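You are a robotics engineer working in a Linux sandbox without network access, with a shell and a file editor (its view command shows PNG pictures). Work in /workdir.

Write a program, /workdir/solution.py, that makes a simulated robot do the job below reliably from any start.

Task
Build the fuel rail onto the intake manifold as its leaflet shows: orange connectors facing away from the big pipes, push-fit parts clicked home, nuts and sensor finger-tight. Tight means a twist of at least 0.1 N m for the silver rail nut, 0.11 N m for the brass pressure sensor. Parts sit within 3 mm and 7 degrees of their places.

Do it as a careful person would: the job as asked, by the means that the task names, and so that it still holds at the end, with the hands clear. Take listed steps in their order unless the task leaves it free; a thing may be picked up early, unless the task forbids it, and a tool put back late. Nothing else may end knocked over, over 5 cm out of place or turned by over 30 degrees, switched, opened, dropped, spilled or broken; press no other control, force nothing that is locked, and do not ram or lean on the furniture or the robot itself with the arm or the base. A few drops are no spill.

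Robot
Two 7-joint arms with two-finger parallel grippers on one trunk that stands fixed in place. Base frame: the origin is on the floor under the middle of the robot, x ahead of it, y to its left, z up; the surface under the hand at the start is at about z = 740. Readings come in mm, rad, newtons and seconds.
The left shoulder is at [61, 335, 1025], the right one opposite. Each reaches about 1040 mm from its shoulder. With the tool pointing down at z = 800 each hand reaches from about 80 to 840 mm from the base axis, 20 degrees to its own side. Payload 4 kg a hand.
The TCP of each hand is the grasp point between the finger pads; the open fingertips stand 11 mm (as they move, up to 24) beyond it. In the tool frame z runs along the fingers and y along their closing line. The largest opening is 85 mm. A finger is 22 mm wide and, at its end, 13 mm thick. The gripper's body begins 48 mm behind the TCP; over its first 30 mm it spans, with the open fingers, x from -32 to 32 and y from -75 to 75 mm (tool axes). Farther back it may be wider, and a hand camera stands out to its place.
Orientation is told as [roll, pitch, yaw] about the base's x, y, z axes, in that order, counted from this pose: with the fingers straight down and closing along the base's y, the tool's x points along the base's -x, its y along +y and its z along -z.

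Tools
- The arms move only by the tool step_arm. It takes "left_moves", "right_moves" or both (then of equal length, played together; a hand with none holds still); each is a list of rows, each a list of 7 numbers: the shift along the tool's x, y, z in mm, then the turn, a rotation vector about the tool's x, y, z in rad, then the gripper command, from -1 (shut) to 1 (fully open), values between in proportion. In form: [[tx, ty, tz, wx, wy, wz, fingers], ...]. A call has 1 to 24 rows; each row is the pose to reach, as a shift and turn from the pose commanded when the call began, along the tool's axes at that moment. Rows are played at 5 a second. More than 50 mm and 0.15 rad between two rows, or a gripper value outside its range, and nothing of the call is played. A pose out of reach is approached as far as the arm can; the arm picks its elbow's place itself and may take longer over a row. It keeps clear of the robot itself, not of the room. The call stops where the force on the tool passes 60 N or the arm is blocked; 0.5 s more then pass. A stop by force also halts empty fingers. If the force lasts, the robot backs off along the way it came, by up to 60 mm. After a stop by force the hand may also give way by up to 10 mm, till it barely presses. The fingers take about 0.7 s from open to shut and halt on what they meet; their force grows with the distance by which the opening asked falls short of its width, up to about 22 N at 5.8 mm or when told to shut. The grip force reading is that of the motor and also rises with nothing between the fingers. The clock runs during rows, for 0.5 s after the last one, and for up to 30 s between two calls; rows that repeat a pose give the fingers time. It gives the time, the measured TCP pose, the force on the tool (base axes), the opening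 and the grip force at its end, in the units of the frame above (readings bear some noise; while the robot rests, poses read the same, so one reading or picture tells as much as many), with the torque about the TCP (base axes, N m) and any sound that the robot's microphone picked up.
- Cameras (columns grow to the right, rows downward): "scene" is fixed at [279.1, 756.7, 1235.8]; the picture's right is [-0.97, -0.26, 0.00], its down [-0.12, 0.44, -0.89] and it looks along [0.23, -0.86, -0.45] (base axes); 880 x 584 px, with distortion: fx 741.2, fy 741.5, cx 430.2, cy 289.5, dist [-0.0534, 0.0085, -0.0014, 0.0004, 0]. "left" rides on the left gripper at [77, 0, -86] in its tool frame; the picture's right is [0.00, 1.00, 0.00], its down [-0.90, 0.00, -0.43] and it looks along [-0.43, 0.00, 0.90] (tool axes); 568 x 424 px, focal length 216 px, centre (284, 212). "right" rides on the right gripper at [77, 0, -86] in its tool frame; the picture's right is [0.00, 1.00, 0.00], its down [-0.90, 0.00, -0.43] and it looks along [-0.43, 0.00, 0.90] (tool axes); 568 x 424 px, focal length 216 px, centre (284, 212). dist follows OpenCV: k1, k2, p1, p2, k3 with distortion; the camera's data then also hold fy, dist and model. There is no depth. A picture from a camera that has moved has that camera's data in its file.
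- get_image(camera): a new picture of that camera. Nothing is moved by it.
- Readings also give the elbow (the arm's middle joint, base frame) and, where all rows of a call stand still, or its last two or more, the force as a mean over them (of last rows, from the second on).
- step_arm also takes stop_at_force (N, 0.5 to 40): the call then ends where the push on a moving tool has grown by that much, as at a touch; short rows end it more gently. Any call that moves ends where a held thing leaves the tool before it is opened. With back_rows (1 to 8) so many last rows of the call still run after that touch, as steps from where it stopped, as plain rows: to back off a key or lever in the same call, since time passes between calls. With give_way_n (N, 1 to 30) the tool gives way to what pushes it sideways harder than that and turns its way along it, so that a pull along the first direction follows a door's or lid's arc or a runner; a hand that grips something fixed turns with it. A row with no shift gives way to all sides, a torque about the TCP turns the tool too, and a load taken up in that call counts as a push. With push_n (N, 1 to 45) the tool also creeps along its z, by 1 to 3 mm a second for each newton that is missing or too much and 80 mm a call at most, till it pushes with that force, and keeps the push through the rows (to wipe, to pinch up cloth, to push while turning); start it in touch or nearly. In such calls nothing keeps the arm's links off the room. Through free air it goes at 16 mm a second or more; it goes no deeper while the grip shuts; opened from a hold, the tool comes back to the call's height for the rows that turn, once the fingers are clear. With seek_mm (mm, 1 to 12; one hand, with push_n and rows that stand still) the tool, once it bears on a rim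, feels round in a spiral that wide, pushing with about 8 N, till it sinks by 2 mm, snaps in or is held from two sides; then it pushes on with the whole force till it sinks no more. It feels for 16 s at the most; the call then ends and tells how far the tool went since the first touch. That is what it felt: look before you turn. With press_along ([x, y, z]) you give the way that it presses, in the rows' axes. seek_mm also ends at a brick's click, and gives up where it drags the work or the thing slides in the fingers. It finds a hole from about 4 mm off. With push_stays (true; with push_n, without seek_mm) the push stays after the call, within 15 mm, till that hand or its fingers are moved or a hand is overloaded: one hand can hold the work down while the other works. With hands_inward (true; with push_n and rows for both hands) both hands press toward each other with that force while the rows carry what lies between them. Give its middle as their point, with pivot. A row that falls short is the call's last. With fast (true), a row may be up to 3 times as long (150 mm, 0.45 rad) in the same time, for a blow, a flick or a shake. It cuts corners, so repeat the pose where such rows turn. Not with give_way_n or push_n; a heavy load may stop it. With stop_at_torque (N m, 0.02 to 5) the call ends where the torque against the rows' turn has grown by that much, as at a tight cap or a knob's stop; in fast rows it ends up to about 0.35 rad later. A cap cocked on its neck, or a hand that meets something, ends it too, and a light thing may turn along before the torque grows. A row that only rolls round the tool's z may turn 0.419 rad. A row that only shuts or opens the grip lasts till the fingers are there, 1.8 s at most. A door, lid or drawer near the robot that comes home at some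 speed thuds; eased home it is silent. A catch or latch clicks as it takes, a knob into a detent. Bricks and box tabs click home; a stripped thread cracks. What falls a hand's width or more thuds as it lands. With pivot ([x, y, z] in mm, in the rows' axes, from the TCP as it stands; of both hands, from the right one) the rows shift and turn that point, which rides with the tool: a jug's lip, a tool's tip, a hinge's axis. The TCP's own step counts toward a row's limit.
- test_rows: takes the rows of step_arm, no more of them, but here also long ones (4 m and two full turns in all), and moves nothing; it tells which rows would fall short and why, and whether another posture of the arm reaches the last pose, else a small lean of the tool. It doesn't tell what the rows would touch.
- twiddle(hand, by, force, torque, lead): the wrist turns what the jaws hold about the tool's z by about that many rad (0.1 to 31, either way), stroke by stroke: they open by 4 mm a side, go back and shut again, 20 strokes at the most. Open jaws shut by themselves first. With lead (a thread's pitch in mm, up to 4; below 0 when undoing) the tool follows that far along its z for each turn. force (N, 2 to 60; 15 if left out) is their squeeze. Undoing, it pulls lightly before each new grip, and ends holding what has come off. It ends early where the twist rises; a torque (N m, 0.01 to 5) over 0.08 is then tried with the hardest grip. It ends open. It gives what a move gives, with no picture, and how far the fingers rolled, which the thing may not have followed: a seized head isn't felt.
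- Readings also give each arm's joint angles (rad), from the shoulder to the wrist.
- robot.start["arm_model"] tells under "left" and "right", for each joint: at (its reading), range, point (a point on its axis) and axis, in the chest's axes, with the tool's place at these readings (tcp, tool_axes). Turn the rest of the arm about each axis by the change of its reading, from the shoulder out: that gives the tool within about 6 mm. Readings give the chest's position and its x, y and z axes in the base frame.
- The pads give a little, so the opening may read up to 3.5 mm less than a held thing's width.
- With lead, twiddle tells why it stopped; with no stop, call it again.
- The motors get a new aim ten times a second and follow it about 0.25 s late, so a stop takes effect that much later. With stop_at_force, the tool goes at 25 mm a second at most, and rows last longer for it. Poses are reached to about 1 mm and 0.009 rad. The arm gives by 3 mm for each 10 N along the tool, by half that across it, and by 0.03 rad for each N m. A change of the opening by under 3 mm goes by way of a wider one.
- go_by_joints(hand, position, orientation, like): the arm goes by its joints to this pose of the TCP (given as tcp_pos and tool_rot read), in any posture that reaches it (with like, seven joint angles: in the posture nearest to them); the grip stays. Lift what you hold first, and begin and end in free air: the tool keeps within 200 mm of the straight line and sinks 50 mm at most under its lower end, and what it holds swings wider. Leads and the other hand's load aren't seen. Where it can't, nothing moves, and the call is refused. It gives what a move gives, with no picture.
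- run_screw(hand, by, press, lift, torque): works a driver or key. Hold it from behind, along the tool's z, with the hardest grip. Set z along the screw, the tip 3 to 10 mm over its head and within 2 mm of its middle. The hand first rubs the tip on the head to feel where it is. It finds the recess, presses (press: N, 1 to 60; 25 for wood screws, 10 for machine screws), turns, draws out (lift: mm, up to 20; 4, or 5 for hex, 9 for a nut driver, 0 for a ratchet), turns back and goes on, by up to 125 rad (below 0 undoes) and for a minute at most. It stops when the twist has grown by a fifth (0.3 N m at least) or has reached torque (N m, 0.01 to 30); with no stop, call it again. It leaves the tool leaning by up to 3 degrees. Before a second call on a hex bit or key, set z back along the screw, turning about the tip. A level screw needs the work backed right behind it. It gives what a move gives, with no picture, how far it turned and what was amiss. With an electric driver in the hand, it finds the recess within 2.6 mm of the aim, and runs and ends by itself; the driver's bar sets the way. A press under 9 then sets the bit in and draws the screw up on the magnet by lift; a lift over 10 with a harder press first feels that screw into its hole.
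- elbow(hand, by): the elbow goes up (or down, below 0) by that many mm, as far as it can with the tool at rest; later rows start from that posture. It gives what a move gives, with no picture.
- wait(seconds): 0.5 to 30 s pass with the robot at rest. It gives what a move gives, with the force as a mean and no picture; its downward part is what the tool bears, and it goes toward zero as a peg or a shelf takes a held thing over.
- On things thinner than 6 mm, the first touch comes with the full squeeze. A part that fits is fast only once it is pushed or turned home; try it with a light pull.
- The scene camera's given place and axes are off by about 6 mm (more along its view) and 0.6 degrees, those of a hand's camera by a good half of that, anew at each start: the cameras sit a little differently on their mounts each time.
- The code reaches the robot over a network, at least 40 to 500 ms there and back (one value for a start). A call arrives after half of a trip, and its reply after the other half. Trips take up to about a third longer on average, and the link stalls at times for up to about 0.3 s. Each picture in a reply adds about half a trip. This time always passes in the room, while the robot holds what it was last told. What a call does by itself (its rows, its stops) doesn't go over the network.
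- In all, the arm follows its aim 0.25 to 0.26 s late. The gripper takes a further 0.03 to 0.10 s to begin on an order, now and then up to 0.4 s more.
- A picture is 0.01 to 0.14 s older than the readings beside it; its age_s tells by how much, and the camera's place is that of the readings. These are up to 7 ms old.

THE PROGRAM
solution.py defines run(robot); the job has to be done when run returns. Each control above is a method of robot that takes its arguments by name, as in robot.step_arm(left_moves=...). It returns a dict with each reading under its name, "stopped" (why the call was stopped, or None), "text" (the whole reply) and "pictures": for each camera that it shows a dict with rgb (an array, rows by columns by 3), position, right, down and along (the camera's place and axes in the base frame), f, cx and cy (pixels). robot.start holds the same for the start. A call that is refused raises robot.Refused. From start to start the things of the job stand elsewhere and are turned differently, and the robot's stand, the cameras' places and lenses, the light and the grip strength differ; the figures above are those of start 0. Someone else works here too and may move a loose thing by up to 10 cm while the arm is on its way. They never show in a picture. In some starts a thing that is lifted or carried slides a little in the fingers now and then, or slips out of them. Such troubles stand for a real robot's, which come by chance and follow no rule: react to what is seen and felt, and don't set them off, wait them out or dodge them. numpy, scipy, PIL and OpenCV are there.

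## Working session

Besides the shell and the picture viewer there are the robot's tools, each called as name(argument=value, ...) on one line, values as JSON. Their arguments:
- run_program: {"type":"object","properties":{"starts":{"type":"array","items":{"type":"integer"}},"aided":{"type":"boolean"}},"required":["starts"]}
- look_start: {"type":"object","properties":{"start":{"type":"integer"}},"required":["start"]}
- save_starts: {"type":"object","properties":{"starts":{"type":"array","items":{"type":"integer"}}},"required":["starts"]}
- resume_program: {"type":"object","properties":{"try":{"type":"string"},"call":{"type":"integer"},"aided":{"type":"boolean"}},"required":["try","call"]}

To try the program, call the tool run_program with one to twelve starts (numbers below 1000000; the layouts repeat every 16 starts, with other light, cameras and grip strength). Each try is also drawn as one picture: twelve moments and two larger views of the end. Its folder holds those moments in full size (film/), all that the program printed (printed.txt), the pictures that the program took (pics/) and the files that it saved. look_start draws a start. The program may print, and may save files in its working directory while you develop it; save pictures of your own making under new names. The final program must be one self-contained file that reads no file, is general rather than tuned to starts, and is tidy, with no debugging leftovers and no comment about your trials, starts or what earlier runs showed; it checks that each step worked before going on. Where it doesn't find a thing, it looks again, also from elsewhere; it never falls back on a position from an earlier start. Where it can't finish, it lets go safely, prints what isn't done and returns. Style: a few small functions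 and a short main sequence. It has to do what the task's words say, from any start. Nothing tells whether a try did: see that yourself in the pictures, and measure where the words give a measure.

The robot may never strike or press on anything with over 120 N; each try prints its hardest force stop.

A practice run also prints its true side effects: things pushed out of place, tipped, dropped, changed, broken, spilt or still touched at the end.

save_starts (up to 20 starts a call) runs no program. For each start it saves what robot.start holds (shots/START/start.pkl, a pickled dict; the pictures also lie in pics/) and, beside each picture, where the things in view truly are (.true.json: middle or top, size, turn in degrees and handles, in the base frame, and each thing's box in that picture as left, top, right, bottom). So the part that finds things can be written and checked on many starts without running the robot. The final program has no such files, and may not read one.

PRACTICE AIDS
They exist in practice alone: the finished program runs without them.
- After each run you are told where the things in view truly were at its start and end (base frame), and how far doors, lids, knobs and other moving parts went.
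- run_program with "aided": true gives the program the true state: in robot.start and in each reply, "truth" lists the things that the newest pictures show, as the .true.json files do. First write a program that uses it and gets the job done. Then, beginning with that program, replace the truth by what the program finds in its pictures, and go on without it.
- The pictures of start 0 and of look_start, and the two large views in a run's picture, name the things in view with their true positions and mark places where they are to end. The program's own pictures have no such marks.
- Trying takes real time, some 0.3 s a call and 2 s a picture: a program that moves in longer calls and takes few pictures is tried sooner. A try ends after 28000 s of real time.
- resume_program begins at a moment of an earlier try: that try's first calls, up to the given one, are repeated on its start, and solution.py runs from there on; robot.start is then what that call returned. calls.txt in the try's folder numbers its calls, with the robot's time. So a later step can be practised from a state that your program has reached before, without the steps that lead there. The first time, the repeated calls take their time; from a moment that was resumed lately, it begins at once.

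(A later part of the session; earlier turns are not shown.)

```bash
ps aux | grep -c "python3 dev/p2" ; pkill -f p2.py; cd /workdir; cat /tmp/o1 /tmp/o2 | head -50; wc -l src/*.py
```

```text
1
/workdir/src/e_arm.py:9: RuntimeWarning: divide by zero encountered in divide
  camera = poses[..., :2, 0] + poses[..., :2, 2] * poses[..., 2, :1] / (1 - poses[..., 2, 2:3])
/workdir/src/e_arm.py:9: RuntimeWarning: invalid value encountered in divide
  camera = poses[..., :2, 0] + poses[..., :2, 2] * poses[..., 2, :1] / (1 - poses[..., 2, 2:3])
/workdir/src/e_arm.py:9: RuntimeWarning: divide by zero encountered in divide
  camera = poses[..., :2, 0] + poses[..., :2, 2] * poses[..., 2, :1] / (1 - poses[..., 2, 2:3])
/workdir/src/e_arm.py:9: RuntimeWarning: invalid value encountered in divide
  camera = poses[..., :2, 0] + poses[..., :2, 2] * poses[..., 2, :1] / (1 - poses[..., 2, 2:3])
  174 src/a_geometry.py
  106 src/b_models.py
  170 src/c_vision.py
  110 src/d_parts.py
   13 src/dev_log.py
  135 src/e_arm.py
   69 src/f_plan.py
  172 src/g_bench.py
  212 src/h_job.py
 1161 total
```

```bash
cd /workdir; cat src/a_geometry.py src/b_models.py
```

```text
"""Builds the fuel rail onto the intake manifold, as its leaflet shows.

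Lengths are in mm, angles in rad, and a pose is a 4 x 4 matrix in the base frame. Every thing is a
list of rods and boxes, which serves to find it in the hand cameras and to keep the hands off it.
"""
from collections import namedtuple
from functools import cache
from heapq import heappop, heappush
from itertools import product

import cv2
import numpy as np
from numpy import pi
from numpy.linalg import inv, norm
from scipy.optimize import least_squares
from scipy.spatial.transform import Rotation


class Trouble(Exception):
    """A step did not work out."""


# ---------------------------------------------------------------- poses and solids

Piece = namedtuple("Piece", "pose half is_round bore colour has_edges", defaults=[True])


def frame(at=(0, 0, 0), turn=(0, 0, 0)):
    pose = np.eye(4)
    pose[:3, :3], pose[:3, 3] = Rotation.from_rotvec(turn).as_matrix(), at
    return pose


def frames(axes, angles):
    """Poses at the origin, one for each row of Euler angles."""
    poses = np.tile(np.eye(4), (len(angles), 1, 1))
    poses[:, :3, :3] = Rotation.from_euler(axes, angles).as_matrix()
    return poses


def apply(pose, points):
    return np.asarray(points, float) @ pose[:3, :3].T + pose[:3, 3]


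def raised(pose, by):
    return frame((0, 0, by)) @ pose


def rotvec(pose):
    return Rotation.from_matrix(pose[:3, :3]).as_rotvec()


def apart(first, second):
    return norm(first[:3, 3] - second[:3, 3])


def tilt(pose):
    return np.arccos(np.clip(pose[..., 2, 2], -1, 1))


def wrap(angle):
    return (angle + pi) % (2 * pi) - pi


def rod(colour, radius, low, high, x=0, y=0, bore=0):
    half = np.array([radius, radius, (high - low) / 2])
    return Piece(frame((x, y, (low + high) / 2)), half, True, bore, colour)


def box(colour, at, size, turn=(0, 0, 0)):
    return Piece(frame(at, turn), np.array(size) / 2, False, 0, colour)


def block(x0, x1, y0, y1, top):
    return box("", ((x0 + x1) / 2, (y0 + y1) / 2, top / 2), (x1 - x0, y1 - y0, top))


def placed(model, pose):
    return [piece._replace(pose=pose @ piece.pose) for piece in model]


def distances(points, pieces):
    """How far each piece is from each point; below 0 where the point is inside."""
    poses, half, is_round = (np.array([piece[k] for piece in pieces]) for k in range(3))
    local = (np.reshape(points, (1, -1, 3)) - poses[:, None, :3, 3]) @ poses[:, :3, :3]
    x, y, z = (abs(local[..., k]) - half[:, k, None] for k in range(3))
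    x[is_round], y[is_round] = np.hypot(local[is_round, :, 0], local[is_round, :, 1]) - half[is_round, :1], -1e3
    return np.sqrt(x.clip(0) ** 2 + y.clip(0) ** 2 + z.clip(0) ** 2) + np.maximum(np.maximum(x, y), z).clip(None, 0)


def near(points, pieces, reach):
    """The pieces within reach of any of the points."""
    return [piece for piece, gap in zip(pieces, distances(points, pieces).min(1)) if gap < reach] if pieces else []


def clearance(points, pieces):
    """The least distance between the points and the pieces, or 30 if it is more."""
    points = np.reshape(points, (-1, 3))
    pieces = near(points[::15], pieces, 45) if len(points) > 600 else pieces
    return distances(points, pieces).min(initial=30) if pieces else 30


def hidden(points, eye, pieces):
    """Which points have a piece between them and the eye."""
    hit = np.zeros(len(points), bool)
    for piece in pieces:
        back, half = inv(piece.pose), piece.half - 0.15
        start = apply(back, points)
        ray = apply(back, eye) - start + 1e-9
        ends = np.stack([(-half - start) / ray, (half - start) / ray])
        enter, leave = ends.min(0).max(1), ends.max(0).min(1)
        if piece.is_round:
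            span = (ray[:, :2] ** 2).sum(1)
            nearest = -(start[:, :2] * ray[:, :2]).sum(1) / span
            chord = nearest ** 2 - ((start[:, :2] ** 2).sum(1) - half[0] ** 2) / span
            chord = np.sqrt(np.maximum(chord, 0))
            enter, leave = np.maximum(enter, nearest - chord), np.minimum(leave, nearest + chord)
        hit |= np.maximum(enter, 0) < np.minimum(leave, 1)
    return hit


def skin(pieces, gap):
    """Points all over the pieces, about `gap` apart; each with its normal and its piece's number."""
    def spread(low, high):
        return np.linspace(low, high, int((high - low) / gap) + 2)

    found = []
    for number, piece in enumerate(pieces):
        x, y, z = piece.half
        if piece.is_round:
            circles = [(x, h, 0) for h in spread(-z, z)]
            circles += [(r, s * z, s) for r in spread(piece.bore, x)[:-1] for s in (-1, 1)]
            faces = [(r * np.cos(a), r * np.sin(a), h, np.cos(a) * (not s), np.sin(a) * (not s), s)
                     for r, h, s in circles for a in spread(-pi * r, pi * r)[1:] / max(r, 1)]
        else:
            faces = [(*point, *(np.eye(3)[k] * np.sign(point[k])))
                     for point in product(spread(-x, x), spread(-y, y), spread(-z, z))
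                     for k in range(3) if abs(point[k]) == piece.half[k]]
        faces = np.array(faces)
        found.append(np.c_[apply(piece.pose, faces[:, :3]), faces[:, 3:] @ piece.pose[:3, :3].T, [number] * len(faces)])
    found = np.vstack(found)
    return found[distances(found[:, :3], pieces).min(0) > -0.1]


def line(start, end):
    """Points along an edge, each with the edge's direction."""
    length = norm(end - start)
    count = int(np.clip(length / 2.3, 2, 40))
    points = start + np.outer((np.arange(count) + 0.5) / count, end - start)
    return np.c_[points, np.tile((end - start) / length, (count, 1))]


def ring(radius, height):
    angle = np.linspace(0, 2 * pi, int(np.clip(radius * 4, 4, 36)), endpoint=False)
    c, s = np.cos(angle), np.sin(angle)
    return np.c_[radius * c, radius * s, height + 0 * c, -s, c, 0 * c]


def outline(piece, eye):
    """The edges of a piece as they would show from the eye."""
    radius, _, half = piece.half
    if piece.is_round:
        x, y, _ = apply(inv(piece.pose), eye)
        edges = [ring(r, z) for r in (radius, piece.bore) if r for z in (-half, half)]
        for angle in np.arctan2(y, x) + np.arccos(min(1, radius / np.hypot(x, y))) * np.array([-1, 1]):
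            top = np.array([radius * np.cos(angle), radius * np.sin(angle), half])
            edges.append(line(top * [1, 1, -1], top))
    else:
        edges = [line(np.roll([-1, a, b], k) * piece.half, np.roll([1, a, b], k) * piece.half)
                 for k, a, b in product(range(3), (-1, 1), (-1, 1))]
    edges = np.vstack(edges)
    return np.c_[apply(piece.pose, edges[:, :3]), edges[:, 3:] @ piece.pose[:3, :3].T]


# ---------------------------------------------------------------- the things

# The manifold's and the rail's x runs along them, their y towards the big pipes.
BOSSES, STUDS, NIPPLES, PORTS, STUD_Y = (-144, -48, 48, 144), (-96, 96), (-152, 152), (-40, 35), 34
MANIFOLD = [box("silver", (0, 26, 4), (368, 88, 8)),
            *(rod("silver", 14, 8, 28, x, bore=9.7) for x in BOSSES),
            *(rod("silver", 22, 8, 52, x, 42, bore=18) for x in BOSSES),
            *(rod("silver", 9.5, 8, 65, x, STUD_Y) for x in STUDS),
            *(rod("silver", 4, 65, 125, x, STUD_Y) for x in STUDS)]
RAIL = [*placed([rod("silver", 10, -167, 167)], frame(turn=(0, pi / 2, 0))),
        *(rod("silver", 10.7, -22, -6, x) for x in BOSSES),
        *(rod("silver", 10, 5, 20, x, bore=5.6) for x in PORTS),
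        *(rod("silver", 3.9, 8, 30, x) for x in NIPPLES),
        *(box("silver", (x, 23, 8), (22, 46, 3.4)) for x in STUDS),
        *(rod("silver", 4.5, 9.5, 9.8, x, STUD_Y) for x in STUDS)]
# The bench's frame lies on its top, under the rack, with x towards the wall.
RACK_HOLES, RACK_TOP = (-85.2, -25.3, 27.8, 77.8, 127.8, 177.8), 27
RACK = [rod("silver", 5.5, RACK_TOP - 0.1, RACK_TOP, 0, y) for y in RACK_HOLES]
# Rack, rail stand, ledge and leaflets; then the kit of the stations to the left and to the right.
FIXTURES = [block(-14, 14, -111, 201, RACK_TOP), block(178, 202, -167, 173, 4),
            *(rod("", 6, 4, 24, 190, y) for y in (-141, 147)), *(rod("", 4, 4, 40, 210, y) for y in (-93, 99)),
            *(block(202, 218, y - 10, y + 10, 4) for y in (-93, 99)),
            block(285, 400, -700, 700, 81), box("", (420, 0, 220), (100, 1400, 400), (0, 0.4, 0)),
            rod("", 23, 0, 14, 89, 305), rod("", 13, 0, 17, 0, 308), rod("", 6, 0, 20, -66, 308),
            block(-80, -49, 368, 600, 45), rod("", 55, 0, 55, 100, 450),
            block(88, 211, -280, -252, 35), rod("", 7, 35, 85, 110, -266), rod("", 10, 35, 132, 187, -266),
            block(66, 237, -520, -318, 10), block(78, 230, -500, -337, 79), block(137, 163, -337, -316, 36),
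            block(100, 235, -480, -370, 210), *(rod("", 14, 0, 44, 2, y) for y in (-267, -320, -374)),
            *(rod("", 7, 0, 12, -74, y) for y in (-266, -312, -359))]

# A small part's z runs from its foot to its top, as it sits when fitted.
PARTS = {
    "spacer": [rod("brown", 9, 0, 40, bore=4.7)],
    "grommet": [rod("black", 8.75, 0, 15, bore=5.3)],
    "injector": [box("orange", (0, -13.1, 49.8), (12.3, 17.4, 9.6), (-0.44, 0, 0)), rod("silver", 4.75, 0, 22),
                 rod("silver", 8.5, 22, 38), rod("black", 8.5, 38, 60), rod("black", 5, 60, 76),
                 rod("green", 6, 69.5, 72.5)],
    "nut": [rod("silver", 7, 2, 11, bore=4), rod("silver", 8.5, 0, 2)],
    "damper": [rod("red", 15, 12.5, 29), rod("red", 17, 20.5, 23.5), rod("silver", 4.7, 0, 9.3),
               rod("red", 9, 10, 32)._replace(has_edges=False), rod("red", 3, 9.3, 33)._replace(has_edges=False)],
    "sensor": [rod("brass", 12, 9, 20), rod("brass", 4.7, 0, 9), rod("black", 9, 20, 32), rod("black", 7, 32, 41, bore=5)],
    "cap": [rod("yellow", 8, 16, 18), rod("yellow", 6.5, 0, 16, bore=4)]}
# The slants at which a part comes to rest, and the patches that give it away: colour, radius, height.
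RESTS = {"spacer": (0, pi / 2), "grommet": (0, pi / 2), "injector": (0, pi / 2), "nut": (0, pi, 1.7),
         "damper": (0, pi, 1.4), "sensor": (0, pi, 1.75), "cap": (0, pi, 1.5)}
PATCHES = {"spacer": [("brown", 9, 30), ("brown", 9, 12)], "grommet": [("black", 9, 10)], "nut": [("silver", 7, 8)],
           "injector": [("orange", 6, 11), ("orange", 6, 53)], "damper": [("red", 15, 20)],
           "sensor": [("brass", 11, 16), ("black", 8, 32)], "cap": [("yellow", 8, 12)]}
# Ranges of hue (degrees), saturation and value, once the picture is balanced on the blue mat.
COLOURS = {"brown": (5, 25, 0.35, 1, 25, 200), "red": (-12, 7, 0.38, 1, 60, 255), "orange": (14, 30, 0.45, 1, 95, 255),
           "brass": (35, 50, 0.32, 1, 40, 255), "yellow": (50, 66, 0.36, 1, 70, 255), "green": (125, 165, 0.4, 1, 40, 255),
           "black": (-180, 180, 0, 1, 0, 92), "silver": (-180, 180, 0, 0.17, 85, 255)}


MODELS = {"manifold": MANIFOLD, "rail": RAIL, **PARTS}


def grip(height, width, depth=5, x=0, turn=(0, 0, 0), spins=()):
    """A round stretch for the pads: its frame, its width, and how far the tips reach past it."""
    return frame((x, 0, height), turn), width, depth, spins


GRIPS = {"spacer": [grip(28, 18), grip(18, 18)], "grommet": [grip(13.5, 18), grip(9, 18)], "cap": [grip(16, 16)],
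         "nut": [grip(8.5, 15)], "damper": [grip(21, 34)], "sensor": [grip(16, 25), grip(28, 18)],
         "injector": [grip(50, 17, spins=(0, pi)), grip(30, 17), grip(38, 76, turn=(pi / 2, 0, 0), spins=(0, pi))],
         "rail": [grip(0, 20, 10, -2, (0, pi / 2, 0)), *(grip(16, 20, x=x) for x in PORTS)]}

# The leaflet's steps in order. For each kind: its seats on the manifold, how far above its seat it
# first meets its mate, and what holds it there.
Step = namedtuple("Step", "seats entry fastening")
STEPS = {"spacer": Step([(x, STUD_Y, 65) for x in STUDS], 61, "weight"),
         "grommet": Step([(x, 0, 21) for x in BOSSES], 7, "weight"),
         "injector": Step([(x, 0, 14) for x in BOSSES], 22, "click"),
         "rail": Step([(0, 0, 99)], 21, "click"),
         "nut": Step([(x, STUD_Y, 109) for x in STUDS], 17, "thread"),
         "damper": Step([(PORTS[0], 0, 110)], 9, "click"),
         "sensor": Step([(PORTS[1], 0, 110)], 9, "thread"),
         "cap": Step([(x, 0, 113) for x in NIPPLES], 16, "click")}
KEYED, PITCH, TIGHT = ("injector", "rail"), 1.25, 0.18


@cache
def body(kind):
    """Points all over a thing, in its own frame."""
    return skin(MODELS[kind], 3 if kind in PARTS else 6)[:, :3]


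def middle(kind, pose):
    return apply(pose, (0, 0, (body(kind)[:, 2].min() + body(kind)[:, 2].max()) / 2))


def hand_model(width):
    """The hand in its tool frame: pads, fingers, knuckles, outer links, body, wrist and camera."""
    tip, side = fingertip(width), width / 2
    pair = [((0, side + 3.5, tip - 19), (22, 7, 38)), ((0, side + 6.5, tip - 24), (21, 13, 38)),
            ((0, side + 14, tip - 52), (38, 32, 30)), ((0, 52, -70), (34, 48, 72))]
    return [*(box("black", np.multiply(at, (1, s, 1)), size) for at, size in pair for s in (-1, 1)),
            box("black", (0, 0, -70), (60, 80, 50)), rod("black", 47, -340, -95),
            box("black", (72, 0, -150), (80, 48, 130))]


def fingertip(width):
    """How far the fingertips stand beyond the TCP at this opening."""
    return 24 - 0.93 * (57 - np.sqrt(57 ** 2 - (width / 2 - 5) ** 2))
```

```bash
cd /workdir; cat src/e_arm.py src/f_plan.py
```

```text
# ---------------------------------------------------------------- the arms

def tool(at, yaw, lean=(0, 0)):
    """A tool pose: fingers down, camera towards `yaw`, then the wrist leant towards x and y."""
    return frame(at, (-lean[1], lean[0], 0)) @ frame(turn=(0, 0, yaw)) @ frame(turn=(pi, 0, 0))


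def heading(poses):
    camera = poses[..., :2, 0] + poses[..., :2, 2] * poses[..., 2, :1] / (1 - poses[..., 2, 2:3])
    return np.arctan2(camera[..., 1], camera[..., 0])


def tool_terms(pose):
    """The arguments of tool() for this pose, in one row."""
    return np.r_[pose[:3, 3], heading(pose), -pose[:2, 2] * (pi - tilt(pose)) / (norm(pose[:2, 2]) + 1e-12)]


@cache
def hand_skin(width, gap=5):
    model = hand_model(width)
    return np.vstack([skin(model[:4], gap * 0.7), skin(model[4:], gap * 1.6)])[:, :3]


class Arm:
    def __init__(self, robot, side):
        self.robot, self.side, self.sign = robot, side, 1 if side == "left" else -1
        self.shoulder = np.array([60, 335 * self.sign, 1025])
        self.home = tool((380, 490 * self.sign, 1060), 0)
        self.mount, self.opening, self.heard = np.eye(4), 85, ""
        self.note(robot.start)

    def note(self, reply, aim=None):
        """Takes in a reply. The aim that rows count from is drawn towards the pose measured."""
        def reading(name):
            return reply[f"{self.side}_{name}"]

        self.pose = frame(reading("tcp_pos"))
        turn = Rotation.from_euler("xyz", reading("tool_rot")) * Rotation.from_euler("y", pi)
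        self.pose[:3, :3] = turn.as_matrix()
        self.width, self.wrist = reading("gripper_width"), reading("joint angles")[6]
        self.heard += str(reply.get("heard") or "")
        if aim is None or reply["stopped"] or "out of reach" in reply["text"] or apart(aim, self.pose) > 6:
            self.aim = self.pose
        else:
            error = inv(aim) @ self.pose
            self.aim = aim @ frame(0.3 * error[:3, 3], 0.3 * rotvec(error))
        log_reply(self, reply)  #DEV
        return reply

    def is_parked(self):
        return apart(self.pose, self.home) < 15

    def stretch(self, poses):
        """From the shoulder to the wrist."""
        return poses[..., :3, 3] - 310 * poses[..., :3, 2] - self.shoulder

    def bearing(self, poses):
        return np.arctan2(self.stretch(poses)[..., 1], self.stretch(poses)[..., 0])

    def strain(self, poses):
        """How awkward poses are for this arm; infinite where they are out of reach."""
        length, bearing = norm(self.stretch(poses), axis=-1), self.bearing(poses)
        twist = abs(wrap(heading(poses) - bearing))
        within = (length > 300) & (length < 710) & (twist < 2.75 - 0.4 * (pi - tilt(poses))) & (bearing * self.sign > -1.2)
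        return np.where(within, 0.04 * twist ** 2 + ((length - 480) / 400) ** 2, np.inf)

    def path(self, goals, step):
        """Tool terms from here through the goals in straight lines, turning the way the wrist allows."""
        def unwound(pose, middle):
            terms = tool_terms(pose)
            terms[3] = middle + wrap(terms[3] - middle)
            return terms

        path = [unwound(self.aim, self.bearing(self.aim) - self.sign * self.wrist)]
        for goal in goals:
            change = unwound(goal, self.bearing(goal)) - path[-1]
            count = int(max(norm(change[:3]) / step, (abs(change[3]) + norm(change[4:])) / 0.13)) + 1
            path += list(np.linspace(path[-1], path[-1] + change, count + 1)[1:])
        return [tool(terms[:3], terms[3], terms[4:]) for terms in path[1:]]

    def play(self, poses, **options):
        steps = [inv(self.aim) @ pose for pose in poses]
        rows = [[*map(float, (*step[:3, 3], *rotvec(step), self.opening / 42.5 - 1))] for step in steps]
        return self.note(self.robot.step_arm(**{f"{self.side}_moves": rows}, **options), poses[-1])

    def go(self, *goals, step=45, **options):
        """Moves through the goals; returns why it stopped early, if it did."""
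        path = self.path(goals, step)
        for first in range(0, len(path), 20):
            reply = self.play(path[first:first + 20], **options)
            if reply["stopped"] or self.aim is self.pose:
                return reply["stopped"] or "out of reach"

    def feel(self, goal, force, step=5):
        """Moves slowly till the push grows by this force; returns how far short of the goal it ends."""
        stopped = self.go(goal, step=step, stop_at_force=force)
        if stopped and "force" not in stopped:
            raise Trouble(stopped)
        return self.pose[2, 3] - goal[2, 3]

    def travel(self, goal, solids, load=np.empty((0, 3))):
        """Goes up, across and down to the goal, as low as the solids allow for the hand and its load."""
        points, routes = np.vstack([hand_skin(round(self.width), 9), load]), []
        for lift in range(0, 240, 20):
            height = min(self.aim[2, 3], goal[2, 3]) + lift
            corners = [raised(pose, max(height - pose[2, 3], 0)) for pose in (self.aim, goal)]
            across = self.path(corners, 25)[len(self.path(corners[:1], 25)) - 1:]
            routes.append((min(clearance(apply(pose, points), solids) for pose in across), corners))
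            if routes[-1][0] > 13:
                break
        up, over = max(routes, key=lambda route: route[0])[1]
        stopped = self.go(up, up, over, over, goal, goal)
        if stopped == "out of reach":
            stopped = self.go(over, step=20) and None or self.go(goal, goal, step=20)
        if stopped:
            raise Trouble(f"the {self.side} hand did not get through: {stopped}")

    def grip(self, opening):
        if opening != self.opening:
            self.opening, aim = opening, self.aim
            self.play([aim])
            self.aim = aim

    def twiddle(self, angle):
        """Screws on what is between the fingers; tells whether it came tight."""
        reply = self.note(self.robot.twiddle(hand=self.side, by=angle, lead=PITCH, torque=TIGHT))
        self.opening = self.width
        return "torque asked for" in str(reply["stopped"])

    def look(self):
        picture = self.robot.get_image(camera=self.side)["pictures"][self.side]
        log_view(self, picture)  #DEV
        return View(picture, self.mount, placed(hand_model(self.width), self.pose))


# ---------------------------------------------------------------- planning grasps

Thing = namedtuple("Thing", "kind pose")
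Move = namedtuple("Move", "arm hold width goal")
TURNS = np.arange(24) * pi / 12
SPUN = frames("z", TURNS[:, None])
SPARE = 8


def awkwardness(tools):
    """The cost of a hand's slant; infinite if it leans too far or closes too steeply."""
    lean, cant = pi - tilt(tools), abs(tools[..., 2, 1])
    return np.where((lean < 1.1) & (cant < 0.55), 0.5 * lean + 0.4 * lean ** 2 + 2 * cant, np.inf)


def grasps(thing):
    """The ways to take a thing as it lies: the tool's poses in its frame, the widths and the costs."""
    found = []
    for rank, (spot, width, depth, spins) in enumerate(GRIPS[thing.kind]):
        _, _, (x, y, _, _), _ = thing.pose @ spot
        turns = spot @ frames("ZYX", list(product(spins or np.arctan2(y, x) + TURNS, TURNS, [pi])))
        for turn, cost in zip(turns, awkwardness(thing.pose @ turns)):
            found += [(turn @ frame((shift, 0, depth - fingertip(width))), width, cost + 0.3 * rank + 0.06 * abs(shift))
                      for shift in (0, -6, 6) if cost < np.inf]
    return map(np.array, zip(*found))


def cheapest(costs, surcharge):
    """Yields indices by rising cost plus surcharge, working out no more surcharges than it must."""
    waiting = []
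    for index in np.argsort(costs)[:np.isfinite(costs).sum()]:
        while waiting and waiting[0][0] <= costs[index]:
            yield heappop(waiting)[1]
        if (total := costs[index] + surcharge(index)) < np.inf:
            heappush(waiting, (total, index))
    yield from (index for _, index in sorted(waiting))


class Planner:
    """Finds grasps that keep the hand clear of the solids, both where a thing is and where it goes."""

    def __init__(self, arms, solids, level):
        self.arms, self.solids, self.level, self.gaps = arms, solids, level, {}

    def tightness(self, pose, width):
        """The cost of the lack of room round the open hand; infinite if it would touch."""
        key = (*np.round(pose[:3] * [20, 20, 20, 2]).flat, width)
        if key not in self.gaps:
            points = apply(pose, hand_skin(width + SPARE))
            self.gaps[key] = clearance(points, self.solids) if points[:, 2].min() > self.level + 0.7 else 0
        return 0.15 * max(5 - self.gaps[key], 0) if self.gaps[key] > 0.4 else np.inf

    def move(self, thing, goals):
        """The easiest move of the thing to one of the goals, or None."""
        def pick_cost(index):
            hold, width = holds[index % len(holds)], widths[index % len(holds)]
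            pinched = clearance(apply(inv(hold), body(thing.kind)), hand_model(width)) < -0.7
            return np.inf if pinched else self.tightness(thing.pose @ hold, width)

        holds, widths, costs = grasps(thing)
        ends = np.array(goals) @ holds[:, None]
        places = np.vstack([awkwardness(ends) + 0.5 * arm.strain(raised(ends, 30)) for arm in self.arms])
        picks = np.concatenate([costs + arm.strain(thing.pose @ holds) + 0.25 * arm.is_parked() for arm in self.arms])
        for pick in cheapest(picks + places.min(1), pick_cost):
            side, k = divmod(pick, len(holds))
            for place in cheapest(places[pick], lambda place: self.tightness(ends[k, place], widths[k])):
                return Move(self.arms[side], holds[k], widths[k], goals[place])
```

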